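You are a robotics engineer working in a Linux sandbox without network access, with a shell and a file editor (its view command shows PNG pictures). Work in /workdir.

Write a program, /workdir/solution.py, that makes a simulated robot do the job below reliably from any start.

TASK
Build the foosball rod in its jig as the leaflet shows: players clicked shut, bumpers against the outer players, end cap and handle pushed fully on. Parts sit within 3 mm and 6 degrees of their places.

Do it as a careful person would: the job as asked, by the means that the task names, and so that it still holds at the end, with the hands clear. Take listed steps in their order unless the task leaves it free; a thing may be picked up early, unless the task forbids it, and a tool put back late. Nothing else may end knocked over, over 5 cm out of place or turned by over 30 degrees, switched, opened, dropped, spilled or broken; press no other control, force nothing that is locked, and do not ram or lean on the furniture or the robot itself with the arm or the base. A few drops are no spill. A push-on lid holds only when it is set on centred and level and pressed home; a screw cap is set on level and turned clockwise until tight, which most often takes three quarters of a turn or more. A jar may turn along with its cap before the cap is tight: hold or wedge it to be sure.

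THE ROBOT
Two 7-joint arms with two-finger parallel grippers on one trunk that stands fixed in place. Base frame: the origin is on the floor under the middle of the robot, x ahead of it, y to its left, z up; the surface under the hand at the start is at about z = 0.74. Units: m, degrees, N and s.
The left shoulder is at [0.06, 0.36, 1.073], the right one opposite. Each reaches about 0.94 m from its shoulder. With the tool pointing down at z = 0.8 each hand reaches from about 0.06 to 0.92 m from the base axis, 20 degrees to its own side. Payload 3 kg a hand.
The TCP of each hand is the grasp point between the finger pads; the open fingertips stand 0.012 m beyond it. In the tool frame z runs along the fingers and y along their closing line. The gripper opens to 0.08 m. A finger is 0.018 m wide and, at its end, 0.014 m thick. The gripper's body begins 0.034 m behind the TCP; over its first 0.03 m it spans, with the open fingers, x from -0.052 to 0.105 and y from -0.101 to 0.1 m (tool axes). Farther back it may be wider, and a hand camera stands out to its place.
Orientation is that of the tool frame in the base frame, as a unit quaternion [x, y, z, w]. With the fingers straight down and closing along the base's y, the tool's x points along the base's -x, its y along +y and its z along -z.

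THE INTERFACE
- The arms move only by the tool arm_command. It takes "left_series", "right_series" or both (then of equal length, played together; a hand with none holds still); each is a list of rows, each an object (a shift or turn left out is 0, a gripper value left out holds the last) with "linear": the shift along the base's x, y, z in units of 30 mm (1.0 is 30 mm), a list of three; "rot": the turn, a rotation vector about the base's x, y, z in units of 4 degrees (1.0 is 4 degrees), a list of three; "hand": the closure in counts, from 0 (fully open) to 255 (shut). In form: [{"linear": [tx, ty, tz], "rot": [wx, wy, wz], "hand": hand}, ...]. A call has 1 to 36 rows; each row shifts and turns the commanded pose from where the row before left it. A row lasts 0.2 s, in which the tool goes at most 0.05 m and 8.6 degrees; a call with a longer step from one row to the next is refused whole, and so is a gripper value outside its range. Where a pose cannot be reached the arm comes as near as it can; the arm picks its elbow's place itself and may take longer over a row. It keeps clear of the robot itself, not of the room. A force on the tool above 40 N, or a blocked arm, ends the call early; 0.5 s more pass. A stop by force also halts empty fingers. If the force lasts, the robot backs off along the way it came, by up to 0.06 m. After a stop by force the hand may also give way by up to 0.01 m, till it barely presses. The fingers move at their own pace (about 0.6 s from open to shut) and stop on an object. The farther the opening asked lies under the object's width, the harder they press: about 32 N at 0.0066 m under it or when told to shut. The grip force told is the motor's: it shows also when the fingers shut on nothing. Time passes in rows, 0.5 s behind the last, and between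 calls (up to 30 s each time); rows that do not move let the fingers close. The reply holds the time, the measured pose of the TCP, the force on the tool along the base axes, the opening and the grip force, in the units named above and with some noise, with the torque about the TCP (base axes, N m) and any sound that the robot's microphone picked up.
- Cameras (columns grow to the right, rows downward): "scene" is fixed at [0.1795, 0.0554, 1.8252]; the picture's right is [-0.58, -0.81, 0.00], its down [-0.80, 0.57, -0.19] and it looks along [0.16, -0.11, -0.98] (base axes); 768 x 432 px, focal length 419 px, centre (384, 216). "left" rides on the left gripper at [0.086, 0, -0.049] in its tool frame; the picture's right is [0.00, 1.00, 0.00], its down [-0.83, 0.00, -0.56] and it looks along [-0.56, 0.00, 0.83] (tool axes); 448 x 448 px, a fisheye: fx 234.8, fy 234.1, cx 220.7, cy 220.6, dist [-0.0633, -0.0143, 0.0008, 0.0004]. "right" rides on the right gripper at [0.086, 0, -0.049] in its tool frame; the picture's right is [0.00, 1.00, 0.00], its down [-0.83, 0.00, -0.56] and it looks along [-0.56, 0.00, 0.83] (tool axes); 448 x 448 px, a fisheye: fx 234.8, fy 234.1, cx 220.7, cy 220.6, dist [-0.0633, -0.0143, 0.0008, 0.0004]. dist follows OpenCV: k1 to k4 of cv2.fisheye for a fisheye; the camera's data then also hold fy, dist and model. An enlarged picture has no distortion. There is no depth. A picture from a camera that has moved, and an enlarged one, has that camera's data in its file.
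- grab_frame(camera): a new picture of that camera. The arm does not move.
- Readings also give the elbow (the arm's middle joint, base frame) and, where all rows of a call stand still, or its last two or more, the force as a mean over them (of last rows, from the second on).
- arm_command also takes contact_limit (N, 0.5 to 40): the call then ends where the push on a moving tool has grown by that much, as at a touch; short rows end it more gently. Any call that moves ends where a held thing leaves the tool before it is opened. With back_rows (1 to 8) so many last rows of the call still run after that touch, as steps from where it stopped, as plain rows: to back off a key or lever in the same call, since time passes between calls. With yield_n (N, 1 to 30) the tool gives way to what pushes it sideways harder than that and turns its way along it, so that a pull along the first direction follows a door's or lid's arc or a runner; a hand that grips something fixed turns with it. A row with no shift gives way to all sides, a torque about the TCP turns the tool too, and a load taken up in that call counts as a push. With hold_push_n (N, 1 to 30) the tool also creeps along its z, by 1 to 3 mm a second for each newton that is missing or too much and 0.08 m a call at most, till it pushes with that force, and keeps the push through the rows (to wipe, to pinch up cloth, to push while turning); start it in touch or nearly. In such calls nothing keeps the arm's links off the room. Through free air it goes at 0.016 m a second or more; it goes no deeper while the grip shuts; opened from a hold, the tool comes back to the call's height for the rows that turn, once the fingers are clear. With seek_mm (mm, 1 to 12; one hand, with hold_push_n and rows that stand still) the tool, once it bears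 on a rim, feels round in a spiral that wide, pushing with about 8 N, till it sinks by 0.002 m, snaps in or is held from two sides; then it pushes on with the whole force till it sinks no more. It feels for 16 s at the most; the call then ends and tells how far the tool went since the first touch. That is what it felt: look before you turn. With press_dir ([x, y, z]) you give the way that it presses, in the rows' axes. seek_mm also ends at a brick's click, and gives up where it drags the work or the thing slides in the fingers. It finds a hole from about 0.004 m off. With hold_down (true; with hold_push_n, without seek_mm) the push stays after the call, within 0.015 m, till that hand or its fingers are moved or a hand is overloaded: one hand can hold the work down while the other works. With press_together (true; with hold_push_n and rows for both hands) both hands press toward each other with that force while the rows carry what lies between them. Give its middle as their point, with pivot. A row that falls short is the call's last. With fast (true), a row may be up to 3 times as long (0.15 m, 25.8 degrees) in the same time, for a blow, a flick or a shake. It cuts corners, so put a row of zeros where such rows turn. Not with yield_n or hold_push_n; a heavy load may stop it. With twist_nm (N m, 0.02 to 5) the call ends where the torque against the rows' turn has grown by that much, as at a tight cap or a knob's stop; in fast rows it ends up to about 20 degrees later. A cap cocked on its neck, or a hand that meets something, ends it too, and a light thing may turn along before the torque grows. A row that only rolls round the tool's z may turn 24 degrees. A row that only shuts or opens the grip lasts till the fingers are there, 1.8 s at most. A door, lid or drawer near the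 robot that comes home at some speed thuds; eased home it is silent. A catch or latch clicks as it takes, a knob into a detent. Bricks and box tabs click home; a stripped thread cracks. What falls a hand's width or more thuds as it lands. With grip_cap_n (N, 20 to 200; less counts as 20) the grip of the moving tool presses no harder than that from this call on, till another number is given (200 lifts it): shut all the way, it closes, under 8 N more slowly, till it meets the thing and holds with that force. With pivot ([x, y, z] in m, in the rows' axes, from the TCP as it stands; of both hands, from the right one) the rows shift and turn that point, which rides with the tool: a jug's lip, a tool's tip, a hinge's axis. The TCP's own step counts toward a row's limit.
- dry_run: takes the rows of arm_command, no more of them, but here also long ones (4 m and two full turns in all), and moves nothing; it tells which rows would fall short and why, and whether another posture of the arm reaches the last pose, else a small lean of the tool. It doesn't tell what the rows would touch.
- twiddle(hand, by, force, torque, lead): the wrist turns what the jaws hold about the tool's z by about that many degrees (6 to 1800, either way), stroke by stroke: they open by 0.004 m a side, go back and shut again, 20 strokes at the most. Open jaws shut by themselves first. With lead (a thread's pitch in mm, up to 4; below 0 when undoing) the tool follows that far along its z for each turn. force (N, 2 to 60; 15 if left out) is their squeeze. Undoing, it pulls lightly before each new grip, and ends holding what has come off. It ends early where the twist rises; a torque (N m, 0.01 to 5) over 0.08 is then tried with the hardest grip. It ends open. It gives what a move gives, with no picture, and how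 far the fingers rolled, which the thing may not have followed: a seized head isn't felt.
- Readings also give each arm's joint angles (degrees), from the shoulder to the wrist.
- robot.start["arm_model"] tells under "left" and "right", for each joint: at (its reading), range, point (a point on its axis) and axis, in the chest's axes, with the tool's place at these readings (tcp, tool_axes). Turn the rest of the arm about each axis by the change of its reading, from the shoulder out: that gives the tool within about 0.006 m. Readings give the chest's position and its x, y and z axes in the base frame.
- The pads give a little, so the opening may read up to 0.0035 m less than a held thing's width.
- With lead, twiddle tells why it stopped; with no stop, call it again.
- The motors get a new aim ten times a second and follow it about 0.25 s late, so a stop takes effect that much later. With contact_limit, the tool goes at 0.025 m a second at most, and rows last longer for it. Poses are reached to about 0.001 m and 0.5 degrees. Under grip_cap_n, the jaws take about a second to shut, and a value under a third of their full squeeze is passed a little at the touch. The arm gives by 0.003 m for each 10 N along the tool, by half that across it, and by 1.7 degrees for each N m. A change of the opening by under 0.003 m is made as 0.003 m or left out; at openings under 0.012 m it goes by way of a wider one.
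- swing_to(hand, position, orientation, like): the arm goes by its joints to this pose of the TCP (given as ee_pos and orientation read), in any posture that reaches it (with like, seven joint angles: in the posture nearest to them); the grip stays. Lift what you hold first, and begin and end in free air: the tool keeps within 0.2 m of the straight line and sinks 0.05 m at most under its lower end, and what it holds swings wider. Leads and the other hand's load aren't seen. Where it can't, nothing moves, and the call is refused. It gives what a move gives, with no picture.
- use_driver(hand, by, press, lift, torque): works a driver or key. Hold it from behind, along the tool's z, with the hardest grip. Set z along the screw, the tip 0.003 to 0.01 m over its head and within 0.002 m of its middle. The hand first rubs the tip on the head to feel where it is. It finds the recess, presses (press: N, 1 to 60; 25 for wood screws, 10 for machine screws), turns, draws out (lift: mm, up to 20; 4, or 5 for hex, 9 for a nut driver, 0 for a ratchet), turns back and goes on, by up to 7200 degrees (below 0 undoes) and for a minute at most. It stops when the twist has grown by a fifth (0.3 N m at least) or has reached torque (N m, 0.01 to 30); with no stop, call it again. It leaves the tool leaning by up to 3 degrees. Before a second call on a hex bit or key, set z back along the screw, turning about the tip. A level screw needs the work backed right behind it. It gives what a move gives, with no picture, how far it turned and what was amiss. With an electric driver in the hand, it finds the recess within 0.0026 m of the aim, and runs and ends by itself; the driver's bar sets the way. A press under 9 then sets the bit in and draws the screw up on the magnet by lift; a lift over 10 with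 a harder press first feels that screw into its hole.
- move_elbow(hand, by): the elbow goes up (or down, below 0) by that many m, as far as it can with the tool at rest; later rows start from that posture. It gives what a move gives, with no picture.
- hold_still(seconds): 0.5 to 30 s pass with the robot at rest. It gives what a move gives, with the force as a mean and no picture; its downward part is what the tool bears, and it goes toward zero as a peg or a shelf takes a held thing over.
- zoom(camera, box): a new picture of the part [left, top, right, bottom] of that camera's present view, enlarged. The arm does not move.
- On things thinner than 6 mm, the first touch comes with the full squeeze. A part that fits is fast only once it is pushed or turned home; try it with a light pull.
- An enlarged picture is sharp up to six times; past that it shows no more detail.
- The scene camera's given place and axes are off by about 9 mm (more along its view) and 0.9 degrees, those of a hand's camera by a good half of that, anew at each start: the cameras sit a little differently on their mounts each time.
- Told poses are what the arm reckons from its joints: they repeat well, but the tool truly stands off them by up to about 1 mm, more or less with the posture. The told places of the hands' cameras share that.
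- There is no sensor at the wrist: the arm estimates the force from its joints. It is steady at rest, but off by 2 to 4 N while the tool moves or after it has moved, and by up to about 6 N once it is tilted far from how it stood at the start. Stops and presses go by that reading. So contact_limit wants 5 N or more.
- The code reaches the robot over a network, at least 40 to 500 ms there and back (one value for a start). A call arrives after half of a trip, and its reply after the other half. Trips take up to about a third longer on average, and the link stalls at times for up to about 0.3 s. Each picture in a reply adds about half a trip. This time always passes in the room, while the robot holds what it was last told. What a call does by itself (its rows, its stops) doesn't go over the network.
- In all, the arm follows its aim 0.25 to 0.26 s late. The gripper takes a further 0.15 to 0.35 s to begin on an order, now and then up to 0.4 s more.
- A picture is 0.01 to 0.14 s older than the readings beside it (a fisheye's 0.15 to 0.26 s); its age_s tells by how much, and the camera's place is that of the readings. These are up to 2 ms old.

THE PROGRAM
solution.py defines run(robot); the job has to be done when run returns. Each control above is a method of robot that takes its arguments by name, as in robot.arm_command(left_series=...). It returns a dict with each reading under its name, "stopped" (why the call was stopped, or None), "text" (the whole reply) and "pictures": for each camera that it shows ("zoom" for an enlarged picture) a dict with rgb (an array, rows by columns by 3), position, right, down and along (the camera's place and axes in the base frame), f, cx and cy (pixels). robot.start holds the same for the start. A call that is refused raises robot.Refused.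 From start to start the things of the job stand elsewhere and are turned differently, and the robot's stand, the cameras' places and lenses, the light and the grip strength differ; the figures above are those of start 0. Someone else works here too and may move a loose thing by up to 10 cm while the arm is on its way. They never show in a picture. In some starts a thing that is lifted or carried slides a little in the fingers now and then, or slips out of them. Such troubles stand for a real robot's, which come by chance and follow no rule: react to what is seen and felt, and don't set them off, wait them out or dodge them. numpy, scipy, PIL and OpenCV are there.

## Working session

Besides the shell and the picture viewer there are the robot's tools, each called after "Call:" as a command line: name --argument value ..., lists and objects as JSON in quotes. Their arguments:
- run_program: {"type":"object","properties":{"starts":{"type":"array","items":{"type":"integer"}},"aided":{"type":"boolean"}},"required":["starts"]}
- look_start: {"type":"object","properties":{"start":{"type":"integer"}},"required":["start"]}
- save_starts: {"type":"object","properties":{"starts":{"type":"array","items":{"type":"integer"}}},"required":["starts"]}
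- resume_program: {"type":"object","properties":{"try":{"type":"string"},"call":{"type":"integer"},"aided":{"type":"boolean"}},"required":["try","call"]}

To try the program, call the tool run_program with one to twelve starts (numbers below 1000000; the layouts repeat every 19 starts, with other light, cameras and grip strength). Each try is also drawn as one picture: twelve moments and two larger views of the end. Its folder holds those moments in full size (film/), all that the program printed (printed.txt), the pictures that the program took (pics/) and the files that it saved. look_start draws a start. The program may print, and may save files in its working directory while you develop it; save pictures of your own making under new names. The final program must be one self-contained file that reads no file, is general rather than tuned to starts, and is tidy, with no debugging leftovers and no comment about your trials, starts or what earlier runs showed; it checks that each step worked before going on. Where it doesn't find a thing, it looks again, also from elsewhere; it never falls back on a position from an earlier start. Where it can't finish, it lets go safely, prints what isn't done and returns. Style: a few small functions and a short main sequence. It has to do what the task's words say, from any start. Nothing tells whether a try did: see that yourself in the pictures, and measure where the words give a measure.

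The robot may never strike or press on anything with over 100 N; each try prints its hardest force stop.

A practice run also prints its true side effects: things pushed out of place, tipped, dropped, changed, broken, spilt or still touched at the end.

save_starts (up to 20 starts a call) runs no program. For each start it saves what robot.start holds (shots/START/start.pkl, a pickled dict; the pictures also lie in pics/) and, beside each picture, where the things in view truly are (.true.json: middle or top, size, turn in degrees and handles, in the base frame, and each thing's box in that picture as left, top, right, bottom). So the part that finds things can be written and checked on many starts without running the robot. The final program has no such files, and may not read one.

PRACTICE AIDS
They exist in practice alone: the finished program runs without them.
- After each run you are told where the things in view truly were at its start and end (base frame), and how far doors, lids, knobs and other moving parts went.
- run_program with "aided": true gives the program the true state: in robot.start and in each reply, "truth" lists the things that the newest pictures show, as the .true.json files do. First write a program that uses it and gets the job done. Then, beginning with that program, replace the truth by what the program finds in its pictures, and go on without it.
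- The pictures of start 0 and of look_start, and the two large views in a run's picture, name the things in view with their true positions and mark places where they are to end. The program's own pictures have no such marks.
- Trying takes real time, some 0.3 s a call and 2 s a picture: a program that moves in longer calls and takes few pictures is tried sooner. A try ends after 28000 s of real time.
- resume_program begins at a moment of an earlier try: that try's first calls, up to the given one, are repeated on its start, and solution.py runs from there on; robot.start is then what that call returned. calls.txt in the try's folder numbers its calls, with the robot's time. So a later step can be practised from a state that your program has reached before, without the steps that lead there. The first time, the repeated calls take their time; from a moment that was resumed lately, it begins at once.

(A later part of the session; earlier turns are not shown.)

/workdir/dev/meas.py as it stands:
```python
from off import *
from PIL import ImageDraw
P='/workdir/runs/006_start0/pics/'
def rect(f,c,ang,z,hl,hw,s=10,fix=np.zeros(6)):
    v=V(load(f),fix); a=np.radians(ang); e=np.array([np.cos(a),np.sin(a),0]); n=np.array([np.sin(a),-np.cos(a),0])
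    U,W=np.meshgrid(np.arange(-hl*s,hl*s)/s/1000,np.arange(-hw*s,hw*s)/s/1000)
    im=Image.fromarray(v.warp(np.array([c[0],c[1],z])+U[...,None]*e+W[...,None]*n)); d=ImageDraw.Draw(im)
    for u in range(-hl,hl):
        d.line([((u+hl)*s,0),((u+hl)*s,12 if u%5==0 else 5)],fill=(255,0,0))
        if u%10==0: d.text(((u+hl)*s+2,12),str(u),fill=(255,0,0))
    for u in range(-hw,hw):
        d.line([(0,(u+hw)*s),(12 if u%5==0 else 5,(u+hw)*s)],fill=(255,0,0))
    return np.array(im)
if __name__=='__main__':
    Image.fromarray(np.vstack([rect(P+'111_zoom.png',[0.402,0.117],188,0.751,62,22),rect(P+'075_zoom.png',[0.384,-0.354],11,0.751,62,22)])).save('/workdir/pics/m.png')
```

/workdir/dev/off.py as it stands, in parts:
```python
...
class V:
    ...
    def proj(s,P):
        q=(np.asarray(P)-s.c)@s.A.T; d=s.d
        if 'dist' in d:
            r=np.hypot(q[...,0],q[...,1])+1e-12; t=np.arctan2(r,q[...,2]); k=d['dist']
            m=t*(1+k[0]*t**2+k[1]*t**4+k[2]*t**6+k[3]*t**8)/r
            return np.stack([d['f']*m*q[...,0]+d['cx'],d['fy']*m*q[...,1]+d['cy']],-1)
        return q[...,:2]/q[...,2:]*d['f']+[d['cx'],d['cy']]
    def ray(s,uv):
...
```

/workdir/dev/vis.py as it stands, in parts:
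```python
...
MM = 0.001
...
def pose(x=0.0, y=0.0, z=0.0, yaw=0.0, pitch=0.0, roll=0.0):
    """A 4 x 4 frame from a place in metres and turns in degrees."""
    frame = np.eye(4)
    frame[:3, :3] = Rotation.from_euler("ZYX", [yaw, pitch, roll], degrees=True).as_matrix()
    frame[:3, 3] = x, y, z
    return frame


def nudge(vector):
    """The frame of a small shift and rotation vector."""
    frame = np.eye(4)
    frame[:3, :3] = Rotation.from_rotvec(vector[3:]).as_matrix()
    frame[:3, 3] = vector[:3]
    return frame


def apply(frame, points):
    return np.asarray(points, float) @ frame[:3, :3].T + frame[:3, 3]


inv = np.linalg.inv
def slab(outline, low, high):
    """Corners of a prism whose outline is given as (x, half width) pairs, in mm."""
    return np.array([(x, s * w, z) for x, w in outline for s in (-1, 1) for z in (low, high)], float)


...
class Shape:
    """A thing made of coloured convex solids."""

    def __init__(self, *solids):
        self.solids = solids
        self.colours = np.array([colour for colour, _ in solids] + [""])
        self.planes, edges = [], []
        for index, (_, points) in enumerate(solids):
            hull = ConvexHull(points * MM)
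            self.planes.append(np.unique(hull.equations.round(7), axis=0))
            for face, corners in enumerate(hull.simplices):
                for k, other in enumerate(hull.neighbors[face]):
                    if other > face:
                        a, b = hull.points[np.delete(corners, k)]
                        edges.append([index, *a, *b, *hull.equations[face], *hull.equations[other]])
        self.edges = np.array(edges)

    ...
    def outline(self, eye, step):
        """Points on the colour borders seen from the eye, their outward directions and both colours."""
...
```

View /workdir/pics/m.png

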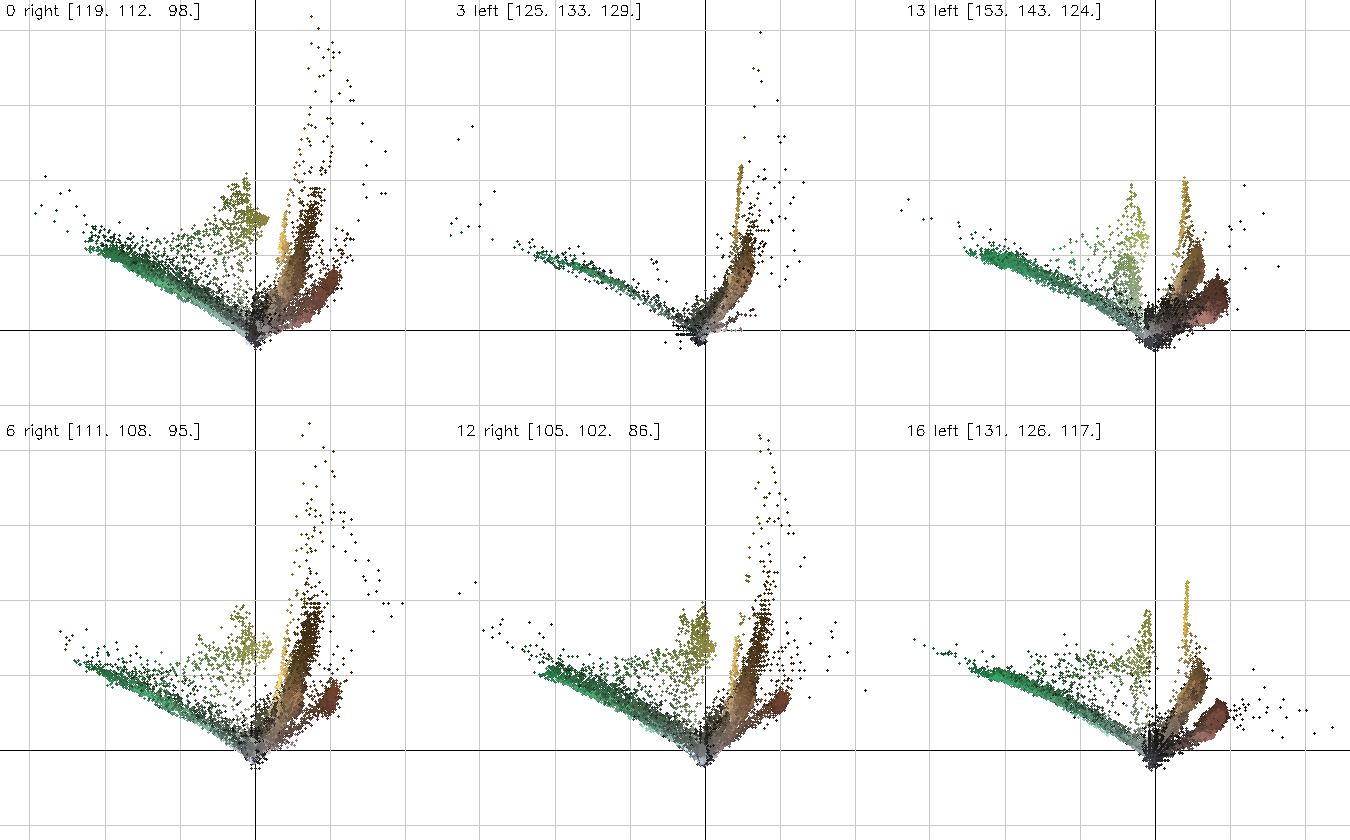

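```bash
cd /workdir/dev; cat >> vis.py <<'EOF'


def ramp(values, zero, one):
    return np.clip((values - zero) / (one - zero), 0, 1)


def colour_maps(rgb):
    """How much each pixel looks like each colour, judged against the grey of the table."""
    logs = np.log(cv2.GaussianBlur(rgb, (0, 0), 0.7) + 4)
    warm, golden = logs[..., 0] - logs[..., 1], logs[..., 1] - logs[..., 2]
    grey = logs[..., 1] > np.log(60)
    for _ in range(3):
        grey &= (np.hypot(warm, golden - 0.05) < 0.25)
        warm, golden = warm - np.median(warm[grey]), golden - np.median(golden[grey])
    bright = np.exp(logs.max(axis=2) - np.median(logs.max(axis=2)[grey]))
    wood = ramp(warm, 0.06, 0.18) * ramp(golden, 0.1, 0.26)
    return {
        "green": ramp(-warm, 0.2, 0.6),
        "wood": wood,
        "nest": wood,
        "stripe": ramp(golden + 0.6 * warm, 0.15, 0.5) * ramp(warm, -0.5, -0.2),
        "yellow": ramp(golden - 1.5 * warm, 0.15, 0.4) * ramp(warm, 0.0, 0.1) * ramp(bright, 0.6, 0.9),
        "red": ramp(warm - golden, -0.05, 0.1) * ramp(warm, 0.2, 0.35),
        "black": ramp(bright, 0.7, 0.45) * ramp(np.hypot(warm, golden), 0.45, 0.25),
    }


def sample(image, spots):
    spots = spots.astype(np.float32)
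    return cv2.remap(image, spots[..., 0], spots[..., 1], cv2.INTER_LINEAR)


class View:
    """A picture of a hand camera, with the camera's frame."""

    def __init__(self, picture, mount):
        self.lens = picture
        self.rgb = picture["rgb"].astype(np.float32)
        self.maps = colour_maps(self.rgb)
        axes = np.column_stack([picture["right"], picture["down"], picture["along"]])
        self.frame = nudge([*picture["position"], *Rotation.from_matrix(axes).as_rotvec()]) @ mount

    def project(self, points):
        """Pixels of points given in the camera's frame."""
        lens = self.lens
        if "dist" not in lens: return points[..., :2] / points[..., 2:] * lens["f"] + [lens["cx"] - .5, lens["cy"] - .5]
        off_axis = np.hypot(points[..., 0], points[..., 1]) + 1e-12
        angle = np.minimum(np.arctan2(off_axis, points[..., 2]), 1.5)
        radius = angle * np.polyval([*lens["dist"][::-1], 1], angle ** 2)
        return points[..., :2] * (radius / off_axis)[..., None] * [lens["f"], lens["fy"]] + [lens["cx"], lens["cy"]]

    def borders(self, shape, placed, reach):
        """Where the colour borders of a shape, placed in the camera's frame, show within reach (m) of their places."""
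        points, out, inside, outside = shape.outline(inv(placed)[:3, 3], shape.step)
        spots = self.project(apply(placed, points))
        seen = np.linalg.norm(spots - [self.lens["cx"], self.lens["cy"]], axis=1) < (215 if "dist" in self.lens else 1e9)
        seen &= (spots.min(1) > 3) & (spots.max(1) < 444)
        if not seen.any():
            return np.zeros((0, 3)), np.zeros((0, 2)), np.zeros((0, 2)), np.zeros(0)
        points, out, inside, outside, spots = (a[seen] for a in (points, out, inside, outside, spots))
        normals = self.project(apply(placed, points + MM * out)) - spots
        scale = np.linalg.norm(normals, axis=1, keepdims=True)
        normals /= scale
        span = np.maximum(reach / MM * scale, 1.5)
        offsets = np.arange(-np.ceil(span.max()) - 2.5, np.ceil(span.max()) + 3, 0.5)
        lines = spots[:, None] + offsets[:, None] * normals[:, None]
        rgb = sample(self.rgb, lines)
        slope = np.linalg.norm(rgb[:, 5:-3] - rgb[:, 3:-5], axis=2)
        change = np.zeros_like(slope)
        for colour, image in self.maps.items():
            side = (inside == colour).astype(float) - (outside == colour)
            if side.any():
                amount = sample(image, lines)
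                change += side[:, None] * (amount[:, :-8] - amount[:, 8:])
        plain = np.isin(inside, shape.plain)
        change[plain] = np.maximum(change[plain], 0.3)
        offsets = offsets[4:-4]
        score = slope * np.clip(change, 0, 0.6) * np.exp(-0.7 * (offsets / span) ** 2) * (abs(offsets) <= span)
        rows, best = np.arange(len(points)), score.argmax(axis=1).clip(1, len(offsets) - 2)
        before, peak, after = (slope[rows, best + k] for k in (-1, 0, 1))
        shift = np.clip((after - before) / np.maximum(2 * (2 * peak - before - after), 1e-3), -1, 1)
        spots = spots + (offsets[best] + 0.5 * shift)[:, None] * normals
        return points, normals, spots, ramp(score[rows, best], 1.0, 8.0)


def refine(shape, frame, views, slack, mount_slack=(0,) * 6, reaches=(5, 3, 2, 1.2, 0.8)):
    """Fit a shape's frame to the views, by the given slack (mm, degrees) along and about its axes.

    Returns the frame, the share of its borders that the views confirm, and the correction of the camera's mount.
    """
    scale = np.concatenate([slack, mount_slack]) * np.tile([MM] * 3 + [np.radians(1)] * 3, 2)
    state = np.zeros(12)

    def placed(view, state):
        return inv(view.frame @ nudge(state[6:] * scale[6:])) @ frame @ nudge(state[:6] * scale[:6])

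    def errors(state):
        return np.concatenate([((view.project(apply(placed(view, state), points)) - spots) * normals).sum(axis=1)
                               for view, (points, normals, spots, _) in zip(views, found)])

    for reach in reaches:
        found = [view.borders(shape, placed(view, state), reach * MM) for view in views]
        trust = np.concatenate([f[3] for f in found])
        base = errors(state)
        slopes = np.column_stack([(errors(state + 1e-3 * e) - base) / 1e-3 if s else 0 * base
                                  for e, s in zip(np.eye(12), scale)])
        step = np.zeros(12)
        for width in np.geomspace(3 * reach, 0.5 * reach + 0.2, 6):
            weights = trust / (1 + ((base + slopes @ step) / width) ** 2) ** 2 * 0.5
            step = np.linalg.solve(slopes.T * weights @ slopes + np.eye(12), -slopes.T * weights @ base - state)
        state += step
    share = (trust * (abs(errors(state)) < 1.2)).sum() / max(len(trust), 20)
    return frame @ nudge(state[:6] * scale[:6]), share, nudge(state[6:] * scale[6:])
EOF
sed -i 's/def __init__(self, \*solids):/def __init__(self, *solids, step=1.5, plain=()):/; s/        self.solids = solids/        self.solids, self.step, self.plain = solids, step * MM, plain/' vis.py
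cat > dbg.py <<'EOF'
import numpy as np, cv2, json, glob, pickle
from PIL import Image
def load(path):
    d=json.load(open(path.replace('.png','.json'))); d['rgb']=np.array(Image.open(path).convert('RGB')); return d
def overlay(S,v,items,sc=2,reach=1.0,crop=False):
    im=cv2.resize(v.lens['rgb'],None,fx=sc,fy=sc,interpolation=cv2.INTER_CUBIC); U=[]
    for shape,T in items:
        pl=S.inv(v.frame)@T
        p,n,s,t=v.borders(shape,pl,reach*S.MM)[:4]
        u=v.project(S.apply(pl,p)); e=abs(((u-s)*n).sum(1)); U.append(u)
        for uu,tt,ee in zip(u,t,e):
            cv2.circle(im,tuple(np.round(((uu+.5)*sc-.5)*16).astype(int)),10,(0,0,255) if tt>.4 and ee<1.2 else (255,0,0),-1,cv2.LINE_AA,4)
    if crop:
        U=np.vstack(U); c=(U.min(0)+U.max(0))/2*sc; h=(np.ptp(U,axis=0).max()/2+12)*sc
        im=cv2.resize(cv2.getRectSubPix(im,(int(2*h),int(2*h)),tuple(c)),(crop,crop),interpolation=cv2.INTER_AREA)
    return im
def save(ims,cols,path='/workdir/pics/m.png'):
    h=max(i.shape[0] for i in ims); w=max(i.shape[1] for i in ims)
    W=np.zeros((h*((len(ims)+cols-1)//cols),w*cols,3),np.uint8)
    for k,i in enumerate(ims): W[k//cols*h:k//cols*h+i.shape[0],k%cols*w:k%cols*w+i.shape[1]]=i
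    Image.fromarray(W).save(path)
def six(T):
    from scipy.spatial.transform import Rotation
    return np.round(np.r_[T[:3,3]*1000,Rotation.from_matrix(T[:3,:3]).as_euler('ZYX',degrees=True)],2)
np.set_printoptions(suppress=True,linewidth=160)
EOF
cat > jigfit.py <<'EOF'
from dbg import *
from vis import *
import vis as S
from scipy.spatial import cKDTree
P='/workdir/runs/006_start0/pics/'
d=dict(L=352,W=129,H=12,S=135,F=30,x0=-56,x1=-37,x3=56,wf=16,wb=14,wh=14.5,hw=6,u0=0,xh=39)
def jig(d):
    s=[('wood',slab([(d['u0']-d['W']/2,d['L']/2),(d['u0']+d['W']/2,d['L']/2)],0,d['H']))]
    for k in (-1,0,1):
        o=np.array([0,k*d['S'],0])
        s+=[('nest',slab([(d['x0'],d['wf']),(d['x1'],d['wf'])],d['H'],d['F']+d['hw'])+o),
            ('nest',slab([(d['x1'],d['wb']),(d['xh'],d['wb'])],d['H'],d['F'])+o),
            ('nest',slab([(d['xh'],d['wh']),(d['x3'],d['wh'])],d['H'],d['F']+d['hw'])+o)]
    return Shape(*s,step=2,plain=('nest',))
FS={'right':[f for f in sorted(glob.glob(P+'*.png')) if 4<int(f.split('/')[-1][:3])<55],'left':[f for f in sorted(glob.glob(P+'*.png')) if 83<int(f.split('/')[-1][:3])<108]}
T={h:pose(0.498,-0.150,0.74,-0.4) for h in FS}
views={h:[View(load(f),np.eye(4)) for f in FS[h]] for h in FS}
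M={h:np.eye(4) for h in FS}
keys=[k for k in d if k!='u0']
for it in range(8):
    sh=jig(d); rows=[];rhs=[];W=[]
    for hi,h in enumerate(FS):
        T[h],q,m=refine(sh,T[h],views[h],[20,20,3,.01,.01,3],[5,5,5,.6,.6,.6],reaches=(8,5,3,2,1.2,1) if it==0 else (2,1.2,1))
        for v in views[h]: v.frame=v.frame@m
        M[h]=M[h]@m
        print(h,six(T[h]),round(q,2),six(M[h]))
        alt={k:jig({**d,k:d[k]+.3}) for k in keys}
        for v in views[h]:
            pl=inv(v.frame)@T[h]
            p,n,s,t=v.borders(sh,pl,(2 if it<4 else 1.2)*MM); u=v.project(apply(pl,p)); e=((u-s)*n).sum(1)
            J=np.zeros((len(p),len(keys)+24))
            for j,k in enumerate(keys):
                p2=alt[k].outline(inv(pl)[:3,3],sh.step)[0]; i=cKDTree(p2).query(p)[1]
                J[:,j]=np.clip(((v.project(apply(pl,p2[i]))-u)*n).sum(1),-.45*v.lens['f']/150,.45*v.lens['f']/150)/.3
            for j in range(12):
                x=np.zeros(12); x[j]=1e-5
                if j in(3,4): continue
                J[:,len(keys)+12*hi+j]=((v.project(apply(inv(nudge(x[6:]))@pl@nudge(x[:6]),p))-u)*n).sum(1)/1e-2
            rows.append(J);rhs.append(e);W.append(t/(1+(e/1.)**2)**2)
    J=np.vstack(rows);e=np.concatenate(rhs);W=np.concatenate(W)
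    x=np.linalg.solve(J.T*W@J+np.eye(J.shape[1])*1,-J.T*W@e)
    for j,k in enumerate(keys): d[k]=round(float(d[k]+x[j]),2)
    print(d)
pickle.dump((T,M,d),open('cal0.pkl','wb'))
save([overlay(S,views['right'][i],[(jig(d),T['right'])],1.5) for i in (6,13,14,17)],2)
EOF
time python3 jigfit.py
```

```text
numpy/_core/fromnumeric.py:3860: RuntimeWarning: Mean of empty slice.
  return _methods._mean(a, axis=axis, dtype=dtype,
numpy/_core/_methods.py:144: RuntimeWarning: invalid value encountered in divide
  ret = ret.dtype.type(ret / rcount)
Traceback (most recent call last):
  File "/workdir/dev/jigfit.py", line 23, in <module>
    T[h],q,m=refine(sh,T[h],views[h],[20,20,3,.01,.01,3],[5,5,5,.6,.6,.6],reaches=(8,5,3,2,1.2,1) if it==0 else (2,1.2,1))
             ~~~~~~^^^^^^^^^^^^^^^^^^^^^^^^^^^^^^^^^^^^^^^^^^^^^^^^^^^^^^^^^^^^^^^^^^^^^^^^^^^^^^^^^^^^^^^^^^^^^^^^^^^^^^^
  File "/workdir/dev/vis.py", line 189, in refine
    found = [view.borders(shape, placed(view, state), reach * MM) for view in views]
             ~~~~~~~~~~~~^^^^^^^^^^^^^^^^^^^^^^^^^^^^^^^^^^^^^^^^
  File "/workdir/dev/vis.py", line 141, in borders
    points, out, inside, outside = shape.outline(inv(placed)[:3, 3], shape.step)
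                                   ~~~~~~~~~~~~~^^^^^^^^^^^^^^^^^^^^^^^^^^^^^^^^
  File "/workdir/dev/vis.py", line 80, in outline
    points = edges[:, 1:4] + along * np.concatenate([(np.arange(n) + 0.5) / n for n in counts])[:, None]
                                     ~~~~~~~~~~~~~~^^^^^^^^^^^^^^^^^^^^^^^^^^^^^^^^^^^^^^^^^^^^
ValueError: need at least one array to concatenate

real	0m1.962s
user	0m1.699s
sys	0m0.322s
```

View /workdir/pics/m.png

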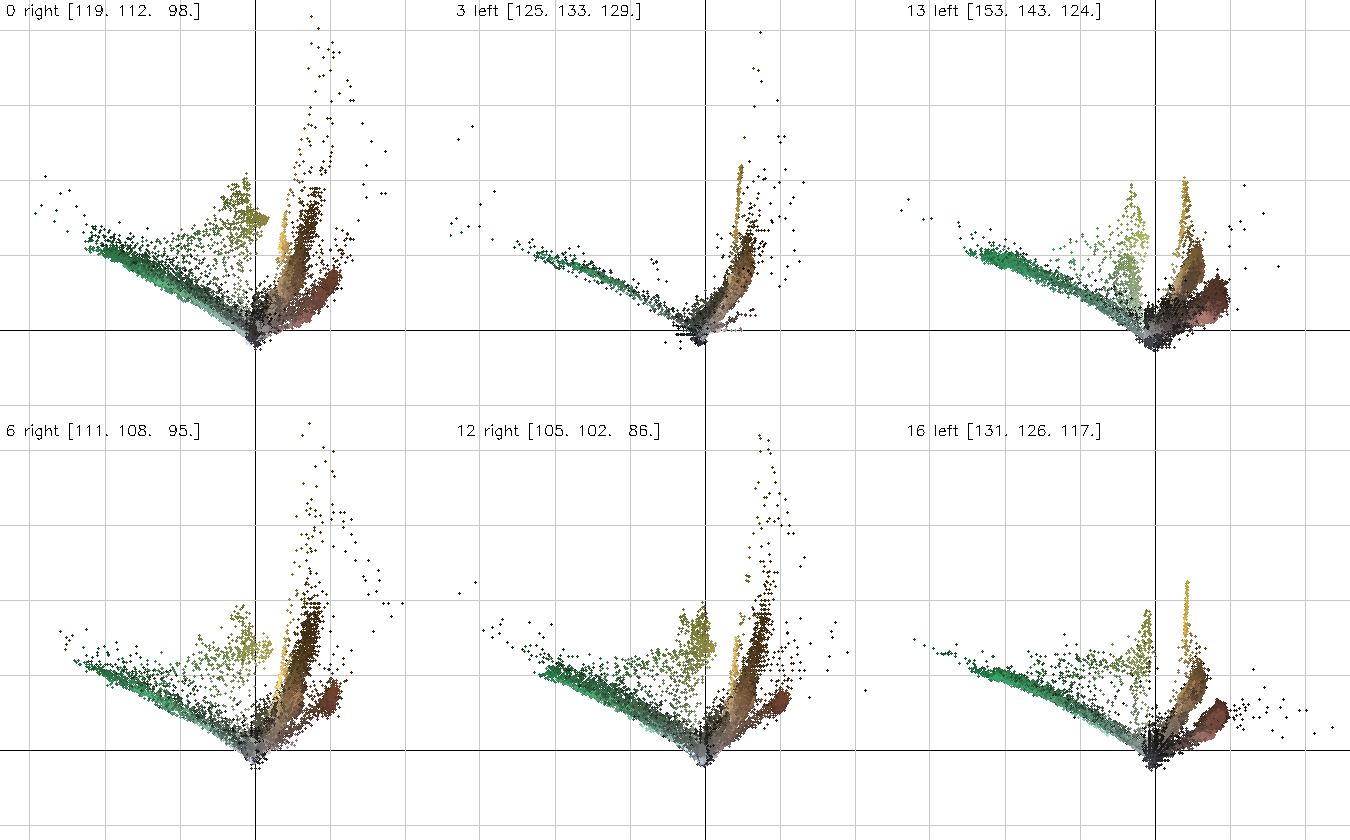

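```bash
cd /workdir/dev; python3 - <<'EOF'
s=open('vis.py').read()
s=s.replace('''    grey = logs[..., 1] > np.log(60)
    for _ in range(3):
        grey &= (np.hypot(warm, golden - 0.05) < 0.25)
''','''    for _ in range(3):
        tint = np.hypot(warm, golden) + (logs[..., 1] < np.log(60))
        grey = tint <= max(0.22, np.percentile(tint, 1))
''')
open('vis.py','w').write(s)
s=open('jigfit.py').read()
s=s.replace("if 4<int(f.split('/')[-1][:3])<55","if 4<int(f.split('/')[-1][:3])<49")
s=s.replace("(6,13,14,17)","(6,12,14,17)")
open('jigfit.py','w').write(s)
EOF
time python3 jigfit.py
```

```text
right [ 497.93 -150.6   740.15   -0.04    0.      0.  ] 0.62 [ 1.02 -1.84 -0.13 -0.42 -0.35 -0.4 ]
left [ 497.77 -150.54  741.02   -0.35    0.      0.  ] 0.67 [-0.41 -7.54 -2.73  0.44 -0.1  -0.6 ]
{'L': 351.55, 'W': 128.59, 'H': 12.23, 'S': 134.92, 'F': 29.4, 'x0': -55.6, 'x1': -37.0, 'x3': 56.45, 'wf': 16.09, 'wb': 13.96, 'wh': 14.46, 'hw': 6.12, 'u0': 0, 'xh': 38.88}
right [ 497.83 -150.5   740.16   -0.04    0.      0.  ] 0.64 [ 1.13 -2.17  0.19 -0.42 -0.36 -0.45]
left [ 497.61 -150.51  740.93   -0.38    0.      0.  ] 0.68 [-0.11 -7.46 -2.27  0.46 -0.15 -0.58]
{'L': 351.11, 'W': 128.22, 'H': 12.57, 'S': 134.87, 'F': 29.0, 'x0': -55.3, 'x1': -37.02, 'x3': 57.05, 'wf': 16.23, 'wb': 13.95, 'wh': 14.44, 'hw': 6.01, 'u0': 0, 'xh': 38.81}
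right [ 497.7  -150.39  740.09   -0.02    0.01    0.01] 0.65 [ 1.12 -2.53  0.5  -0.44 -0.36 -0.51]
left [ 497.58 -150.48  740.81   -0.28    0.      0.  ] 0.69 [ 0.09 -7.32 -1.92  0.36 -0.18 -0.55]
{'L': 350.93, 'W': 128.03, 'H': 13.0, 'S': 134.86, 'F': 28.96, 'x0': -55.18, 'x1': -37.11, 'x3': 57.48, 'wf': 16.33, 'wb': 13.97, 'wh': 14.46, 'hw': 6.0, 'u0': 0, 'xh': 38.78}
right [ 497.62 -150.36  739.9    -0.02    0.01    0.01] 0.66 [ 1.17 -2.62  0.57 -0.45 -0.37 -0.52]
left [ 497.53 -150.46  740.61   -0.22    0.      0.  ] 0.7 [ 0.14 -7.32 -1.94  0.3  -0.18 -0.55]
{'L': 350.81, 'W': 127.92, 'H': 13.19, 'S': 134.83, 'F': 28.84, 'x0': -55.15, 'x1': -37.21, 'x3': 57.76, 'wf': 16.39, 'wb': 13.99, 'wh': 14.48, 'hw': 6.03, 'u0': 0, 'xh': 38.71}
right [ 497.58 -150.35  739.86   -0.02    0.      0.01] 0.66 [ 1.21 -2.77  0.58 -0.46 -0.38 -0.55]
left [ 497.49 -150.46  740.58   -0.2     0.      0.  ] 0.7 [ 0.13 -7.28 -2.03  0.28 -0.18 -0.54]
{'L': 350.74, 'W': 127.84, 'H': 13.36, 'S': 134.78, 'F': 28.74, 'x0': -55.15, 'x1': -37.33, 'x3': 57.96, 'wf': 16.42, 'wb': 14.02, 'wh': 14.51, 'hw': 6.06, 'u0': 0, 'xh': 38.67}
right [ 497.56 -150.34  739.85   -0.02    0.      0.01] 0.67 [ 1.24 -2.88  0.51 -0.46 -0.39 -0.58]
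left [ 497.47 -150.47  740.57   -0.17    0.      0.01] 0.71 [ 0.18 -7.3  -2.15  0.26 -0.19 -0.54]
{'L': 350.75, 'W': 127.8, 'H': 13.5, 'S': 134.72, 'F': 28.61, 'x0': -55.17, 'x1': -37.49, 'x3': 58.11, 'wf': 16.44, 'wb': 14.04, 'wh': 14.54, 'hw': 6.12, 'u0': 0, 'xh': 38.69}
right [ 497.51 -150.36  739.88   -0.02    0.      0.02] 0.67 [ 1.33 -2.97  0.36 -0.47 -0.4  -0.59]
left [ 497.45 -150.48  740.53   -0.16    0.      0.01] 0.71 [ 0.22 -7.4  -2.28  0.24 -0.2  -0.56]
{'L': 350.78, 'W': 127.77, 'H': 13.7, 'S': 134.61, 'F': 28.62, 'x0': -55.2, 'x1': -37.68, 'x3': 58.21, 'wf': 16.45, 'wb': 14.04, 'wh': 14.56, 'hw': 6.12, 'u0': 0, 'xh': 38.73}
right [ 497.48 -150.38  739.83   -0.01    0.      0.02] 0.67 [ 1.42 -3.03  0.22 -0.48 -0.42 -0.6 ]
left [ 497.43 -150.5   740.41   -0.17    0.01    0.01] 0.71 [ 0.31 -7.43 -2.43  0.24 -0.21 -0.57]
{'L': 350.86, 'W': 127.77, 'H': 13.88, 'S': 134.46, 'F': 28.71, 'x0': -55.23, 'x1': -37.87, 'x3': 58.3, 'wf': 16.46, 'wb': 14.02, 'wh': 14.58, 'hw': 6.05, 'u0': 0, 'xh': 38.78}
real	0m20.093s
user	0m20.835s
sys	0m0.300s
```

View /workdir/pics/m.png

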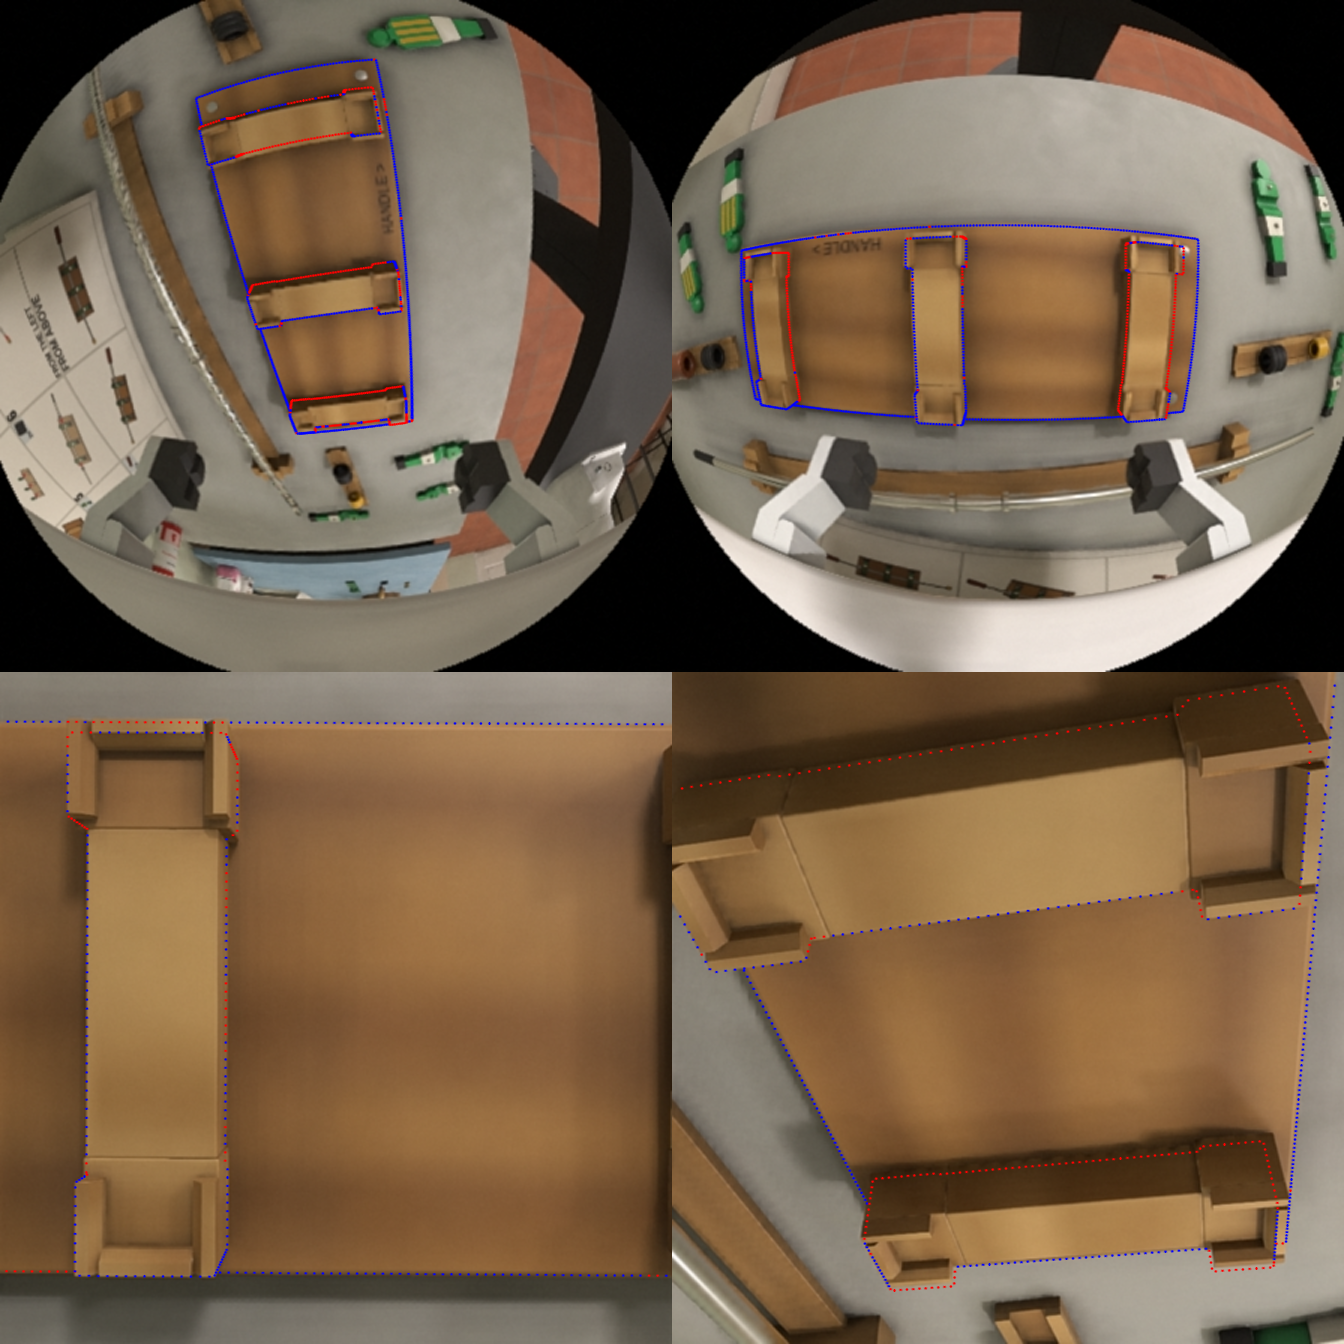

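```bash
cd /workdir/dev; python3 - <<'EOF'
s=open('jigfit.py').read()
a=s.index("d=dict(L"); b=s.index("FS={")
s=s[:a]+'''d=dict(L=350,W=128,H=12,S=135,F=30,x0=-58,x1=-37,x2=32,x3=58,wf=16.4,wb=14,wh=14.4,hw=6,u0=0,xh=39)
def jig(d):
    s=[('wood',slab([(d['u0']-d['W']/2,d['L']/2),(d['u0']+d['W']/2,d['L']/2)],0,d['H']))]
    for k in (-1,0,1):
        o=np.array([0,k*d['S'],0])
        s+=[('wood',slab([(-d['x3'],d['wf']),(-38,d['wf'])],d['H'],d['F']+d['hw'])+o),
            ('wood',slab([(-38,d['wb']),(39,d['wb'])],d['H'],d['F']-.1)+o),
            ('nest',slab([(-38,d['wb']),(39,d['wb'])],d['F']-.1,d['F'])+o),
            ('wood',slab([(39,d['wh']),(d['x3'],d['wh'])],d['H'],d['F']+d['hw'])+o)]
    return Shape(*s,step=2,plain=('nest',))
'''+s[b:]
s=s.replace("keys=[k for k in d if k!='u0']","keys='L W H S F x3 wb hw'.split()").replace("range(8):","range(14):").replace("        print(h,six","        if it>11:print(h,six").replace("    print(d)","    if it%3==1:print(d)")
s=s.replace("save([overlay","from meas import rect\nfrom scipy.spatial.transform import Rotation as R\nfx=np.r_[M['right'][:3,3],R.from_matrix(M['right'][:3,:3]).as_rotvec()]\nfs=[P+'036_zoom.png',P+'040_zoom.png',P+'043_zoom.png']\nsave([rect(fs[k],T['right'][:2,3]+[0,o*d['S']/1000],0,T['right'][2,3]+(d['F']+dz)/1000,64,20,10,fx) for k,o,dz in((0,0,0),(1,1,0),(2,-1,0))],1)\n#")
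open('jigfit.py','w').write(s)
s=open('off.py').read()
s=s.replace("*d['f']+[d['cx'],d['cy']]","*d['f']+[d['cx']-.5,d['cy']-.5]")
open('off.py','w').write(s)
EOF
time python3 jigfit.py
```

```text
{'L': 349.94, 'W': 127.65, 'H': 12.34, 'S': 134.46, 'F': 28.91, 'x0': -58, 'x1': -37, 'x2': 32, 'x3': 57.73, 'wf': 16.4, 'wb': 14.06, 'wh': 14.4, 'hw': 6.11, 'u0': 0, 'xh': 39}
{'L': 350.25, 'W': 127.59, 'H': 13.36, 'S': 132.37, 'F': 28.89, 'x0': -58, 'x1': -37, 'x2': 32, 'x3': 57.87, 'wf': 16.4, 'wb': 14.16, 'wh': 14.4, 'hw': 6.26, 'u0': 0, 'xh': 39}
{'L': 350.36, 'W': 127.61, 'H': 13.77, 'S': 131.09, 'F': 29.56, 'x0': -58, 'x1': -37, 'x2': 32, 'x3': 57.87, 'wf': 16.4, 'wb': 14.14, 'wh': 14.4, 'hw': 5.97, 'u0': 0, 'xh': 39}
{'L': 349.4, 'W': 127.22, 'H': 14.13, 'S': 130.36, 'F': 30.22, 'x0': -58, 'x1': -37, 'x2': 32, 'x3': 57.61, 'wf': 16.4, 'wb': 14.07, 'wh': 14.4, 'hw': 5.8, 'u0': 0, 'xh': 39}
right [ 497.66 -150.09  738.93   -0.02   -0.01    0.03] 0.88 [ 0.93 -2.29  1.79 -0.43 -0.33 -0.46]
left [ 497.29 -150.    740.13   -0.48   -0.01    0.01] 0.9 [-0.22 -6.58 -1.36  0.57 -0.1  -0.44]
right [ 497.69 -150.06  738.86   -0.02   -0.01    0.03] 0.88 [ 0.85 -2.25  1.92 -0.43 -0.32 -0.45]
left [ 497.28 -149.97  740.06   -0.5    -0.01    0.01] 0.89 [-0.18 -6.58 -1.21  0.59 -0.11 -0.44]
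{'L': 348.79, 'W': 126.99, 'H': 14.36, 'S': 130.12, 'F': 30.43, 'x0': -58, 'x1': -37, 'x2': 32, 'x3': 57.5, 'wf': 16.4, 'wb': 14.0, 'wh': 14.4, 'hw': 5.76, 'u0': 0, 'xh': 39}
real	0m33.133s
user	0m34.547s
sys	0m0.248s
```

View /workdir/pics/m.png

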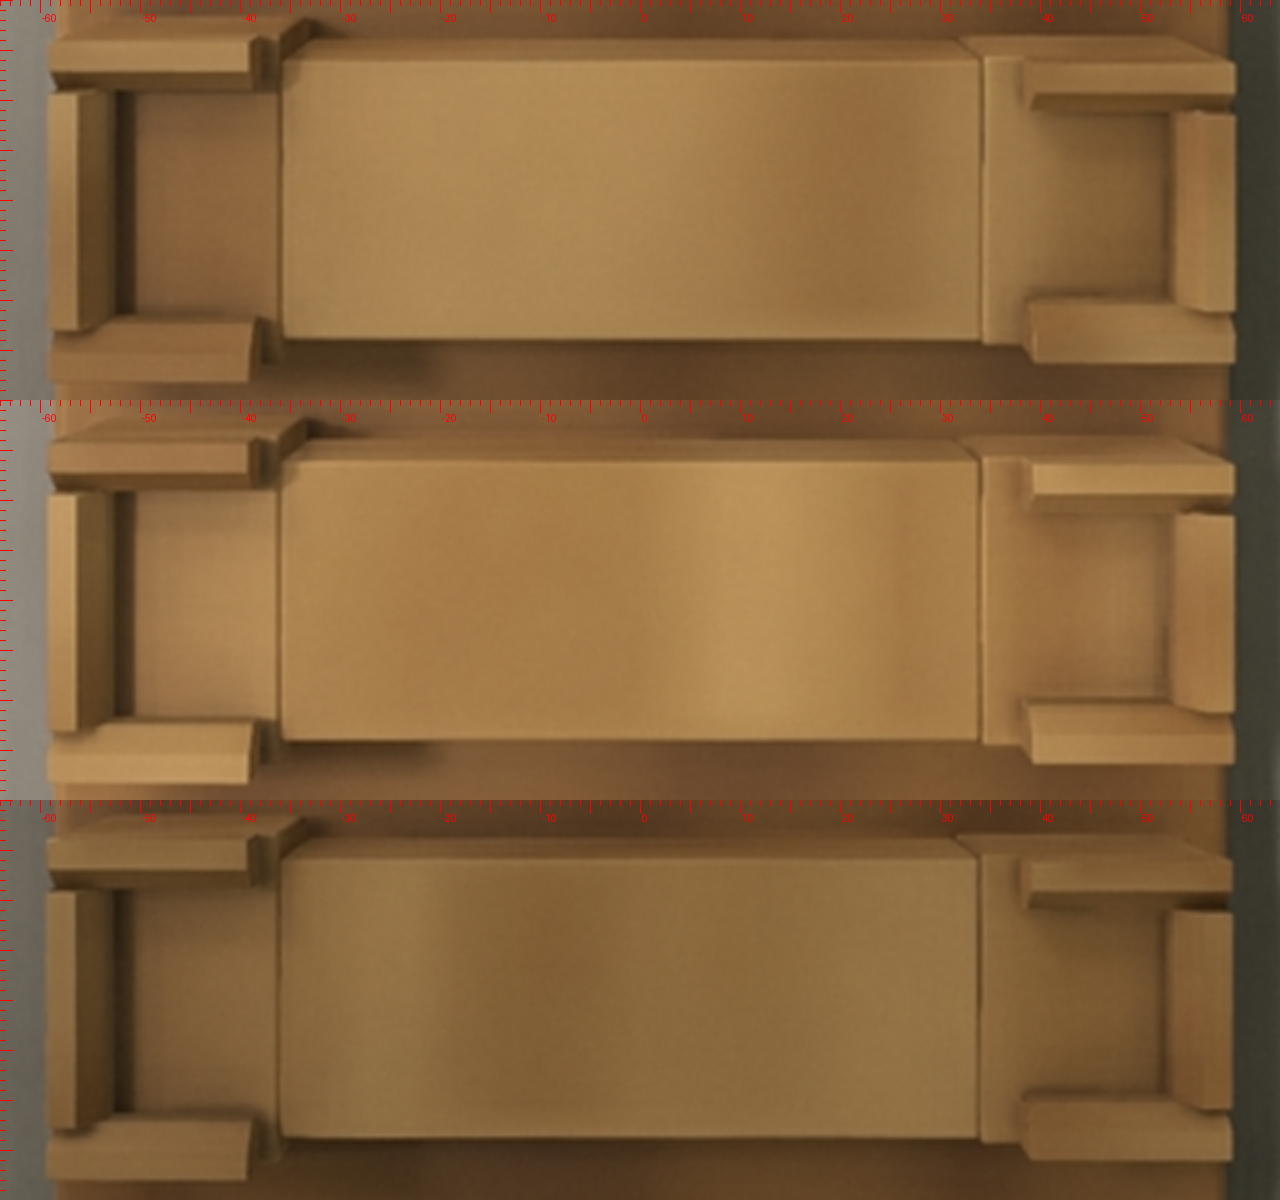

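```bash
cd /workdir/dev; python3 - <<'EOF'
s=open('jigfit.py').read()
s=s.replace("L=350,W=128,H=12,S=135,F=30,","L=348,W=126,H=15,S=130,F=31,").replace("x3=58,","x3=57.5,").replace("hw=6,","hw=5.5,")
s=s.replace("'L W H S F x3 wb hw'","'L W H S F x3 wb hw u0'")
s=s.replace("('nest',slab([(-38,d['wb']),(39,d['wb'])]","('nest',slab([(-36,d['wb']),(34,d['wb'])]")
a=s.index("from meas")
s=s[:a]+'''
for h in FS:
    for f,v in zip(FS[h],views[h]):
        if 'zoom' in f and int(f[-12:-9]) not in (36,40,43,47): continue
        t,q,_=refine(jig(d),T[h],[v],[5,5,5,1,1,1],reaches=(2,1.2,1))
        print(f[-13:],six(inv(T[h])@t),round(q,2))
'''
open('jigfit.py','w').write(s)
EOF
time python3 jigfit.py
```

```text
{'L': 348.27, 'W': 126.58, 'H': 14.57, 'S': 129.99, 'F': 30.61, 'x0': -58, 'x1': -37, 'x2': 32, 'x3': 57.44, 'wf': 16.4, 'wb': 13.99, 'wh': 14.4, 'hw': 5.59, 'u0': -0.11, 'xh': 39}
{'L': 348.62, 'W': 126.88, 'H': 14.48, 'S': 130.04, 'F': 30.57, 'x0': -58, 'x1': -37, 'x2': 32, 'x3': 57.46, 'wf': 16.4, 'wb': 13.97, 'wh': 14.4, 'hw': 5.68, 'u0': -0.14, 'xh': 39}
{'L': 348.77, 'W': 126.97, 'H': 14.51, 'S': 130.05, 'F': 30.65, 'x0': -58, 'x1': -37, 'x2': 32, 'x3': 57.46, 'wf': 16.4, 'wb': 13.96, 'wh': 14.4, 'hw': 5.72, 'u0': -0.14, 'xh': 39}
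{'L': 348.87, 'W': 127.0, 'H': 14.54, 'S': 130.06, 'F': 30.72, 'x0': -58, 'x1': -37, 'x2': 32, 'x3': 57.47, 'wf': 16.4, 'wb': 13.96, 'wh': 14.4, 'hw': 5.71, 'u0': -0.14, 'xh': 39}
right [ 497.87 -150.04  738.56   -0.02   -0.01    0.05] 0.88 [ 0.72 -2.11  2.01 -0.43 -0.29 -0.43]
left [ 497.44 -149.92  739.79   -0.54   -0.      0.  ] 0.89 [-0.12 -6.55 -1.14  0.63 -0.12 -0.44]
right [ 497.87 -150.04  738.54   -0.02   -0.01    0.05] 0.88 [ 0.71 -2.11  2.   -0.42 -0.29 -0.43]
left [ 497.45 -149.93  739.79   -0.53    0.     -0.  ] 0.89 [-0.14 -6.57 -1.16  0.62 -0.12 -0.44]
{'L': 348.92, 'W': 127.03, 'H': 14.58, 'S': 130.07, 'F': 30.79, 'x0': -58, 'x1': -37, 'x2': 32, 'x3': 57.47, 'wf': 16.4, 'wb': 13.96, 'wh': 14.4, 'hw': 5.7, 'u0': -0.14, 'xh': 39}
005_right.png [-1.01 -0.44 -0.16 -0.05 -0.02 -0.06] 0.88
009_right.png [-0.1  -0.88 -0.73 -0.09  0.45 -0.14] 0.87
014_right.png [-0.31 -1.24 -0.47 -0.04  0.23  0.08] 0.87
018_right.png [ 0.88 -0.51 -0.91 -0.02  0.   -0.09] 0.88
023_right.png [-1.31  0.06 -0.25 -0.1   0.27 -0.05] 0.84
027_right.png [-1.03  0.22 -0.47 -0.11  0.32  0.02] 0.89
032_right.png [-0.67 -0.64 -0.12 -0.11  0.09  0.01] 0.89
/036_zoom.png [ 0.12  0.06  0.05 -0.01 -0.03  0.01] 0.98
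/040_zoom.png [-0.13  0.81 -3.08  0.01  0.18  1.36] 0.88
/043_zoom.png [ 0.03  0.22  0.4  -0.03 -0.29  0.16] 0.94
/047_zoom.png [ 0.07 -0.22  0.19  0.04  0.02  0.03] 0.91
/084_left.png [-0.74 -0.45 -0.24  0.09  0.34 -0.06] 0.92
/088_left.png [-0.14 -0.88 -0.69 -0.04  0.39  0.07] 0.89
/093_left.png [-0.6   0.01  0.03 -0.03  0.34 -0.03] 0.84
/097_left.png [-0.9   0.42 -0.97 -0.07  0.22  0.12] 0.88
/102_left.png [-0.01 -0.67 -0.35  0.01  0.14 -0.08] 0.91
/106_left.png [-0.69 -0.5   0.18  0.1  -0.04 -0.05] 0.89
real	0m34.831s
user	0m36.289s
sys	0m0.196s
```

```bash
cd /workdir/dev; sed -i 's/\[lens\["f"\], lens\["fy"\]\] + \[lens\["cx"\], lens\["cy"\]\]/[lens["f"], lens["fy"]] + [lens["cx"] - 0.5, lens["cy"] - 0.5]/' vis.py; sed -i "s/q\[...,0\]+d\['cx'\],d\['fy'\]\*m\*q\[...,1\]+d\['cy'\]/q[...,0]+d['cx']-.5,d['fy']*m*q[...,1]+d['cy']-.5/" off.py;  time python3 jigfit.py | tail -21
```

```text
left [ 497.34 -149.91  740.29   -0.7     0.     -0.  ] 0.9 [-0.17 -6.73 -0.99  0.8  -0.16 -0.4 ]
right [ 497.92 -150.09  739.5    -0.03   -0.01    0.04] 0.89 [ 0.83 -1.81  1.78 -0.44 -0.35 -0.36]
left [ 497.34 -149.92  740.3    -0.7     0.     -0.  ] 0.9 [-0.17 -6.73 -1.    0.8  -0.16 -0.4 ]
{'L': 349.08, 'W': 127.11, 'H': 13.64, 'S': 130.06, 'F': 30.05, 'x0': -58, 'x1': -37, 'x2': 32, 'x3': 57.5, 'wf': 16.4, 'wb': 13.98, 'wh': 14.4, 'hw': 5.62, 'u0': -0.16, 'xh': 39}
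005_right.png [-0.44  0.15 -0.23 -0.03 -0.05  0.02] 0.88
009_right.png [ 0.22 -0.31 -0.43 -0.03  0.24 -0.08] 0.87
014_right.png [-0.34 -0.42 -0.44 -0.01  0.22  0.19] 0.87
018_right.png [ 0.47  0.06 -0.73  0.04 -0.01  0.02] 0.88
023_right.png [-0.53  0.02 -0.12 -0.06  0.17 -0.05] 0.84
027_right.png [-0.44 -0.05 -0.16 -0.05  0.21 -0.03] 0.89
032_right.png [-0.17 -0.14 -0.05 -0.08 -0.01  0.09] 0.89
/036_zoom.png [0.12 0.06 0.08 0.   0.02 0.03] 0.98
/040_zoom.png [-0.15  0.68 -2.72  0.02  0.31  1.19] 0.88
/043_zoom.png [ 0.01  0.19  0.41 -0.02 -0.23  0.15] 0.93
/047_zoom.png [ 0.06 -0.29  0.26  0.01 -0.05 -0.01] 0.93
/084_left.png [-0.38 -0.08 -0.24  0.08  0.34  0.02] 0.92
/088_left.png [ 0.18 -0.48 -0.51  0.03  0.12  0.21] 0.89
/093_left.png [-0.05 -0.02  0.18 -0.02  0.21 -0.04] 0.84
/097_left.png [-0.39  0.14 -0.66 -0.02  0.05  0.07] 0.88
/102_left.png [-0.03 -0.16 -0.34  0.02  0.12  0.09] 0.91
/106_left.png [-0.39 -0.22  0.23  0.12 -0.12  0.07] 0.9
real	0m33.992s
user	0m35.480s
sys	0m0.156s
```

```bash
cd /workdir/dev; cat > meas2.py <<'EOF'
from meas import *
import pickle
from dbg import save
T,M,d=pickle.load(open('cal0.pkl','rb'))
fx={h:np.r_[M[h][:3,3],Rot.from_matrix(M[h][:3,:3]).as_rotvec()] for h in M}
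a=np.radians(-87); e=np.array([np.cos(a),np.sin(a)]); c=np.array([0.625,-0.127])
save([rect(P+'058_zoom.png',c,-87,0.768,60,12,10,fx['right']),
rect(P+'065_zoom.png',c+0.3*e,-87,0.768,60,12,10,fx['right']),
rect(P+'122_zoom.png',c-0.3*e,-87,0.768,60,12,10,fx['left']),
rect(P+'118_zoom.png',[0.5195,0.16],-85,0.7565,60,14,10,fx['left']),
rect(P+'072_zoom.png',[0.543,-0.48],-81,0.760,60,18,10,fx['right'])],1)
im=np.vstack([rect(P+'058_zoom.png',c,-87,0.768,60,11,10,fx['right']),
rect(P+'065_zoom.png',c+0.3*e,-87,0.768,60,9,10,fx['right']),
rect(P+'122_zoom.png',c-0.3*e,-87,0.768,60,9,10,fx['left']),
rect(P+'118_zoom.png',[0.5195,0.16],-85,0.7565,60,15,10,fx['left']),
rect(P+'072_zoom.png',[0.543,-0.48],-81,0.760,60,18,10,fx['right'])])
Image.fromarray(im).save('/workdir/pics/m.png')
EOF
python3 meas2.py
```

```text
(no output)
```

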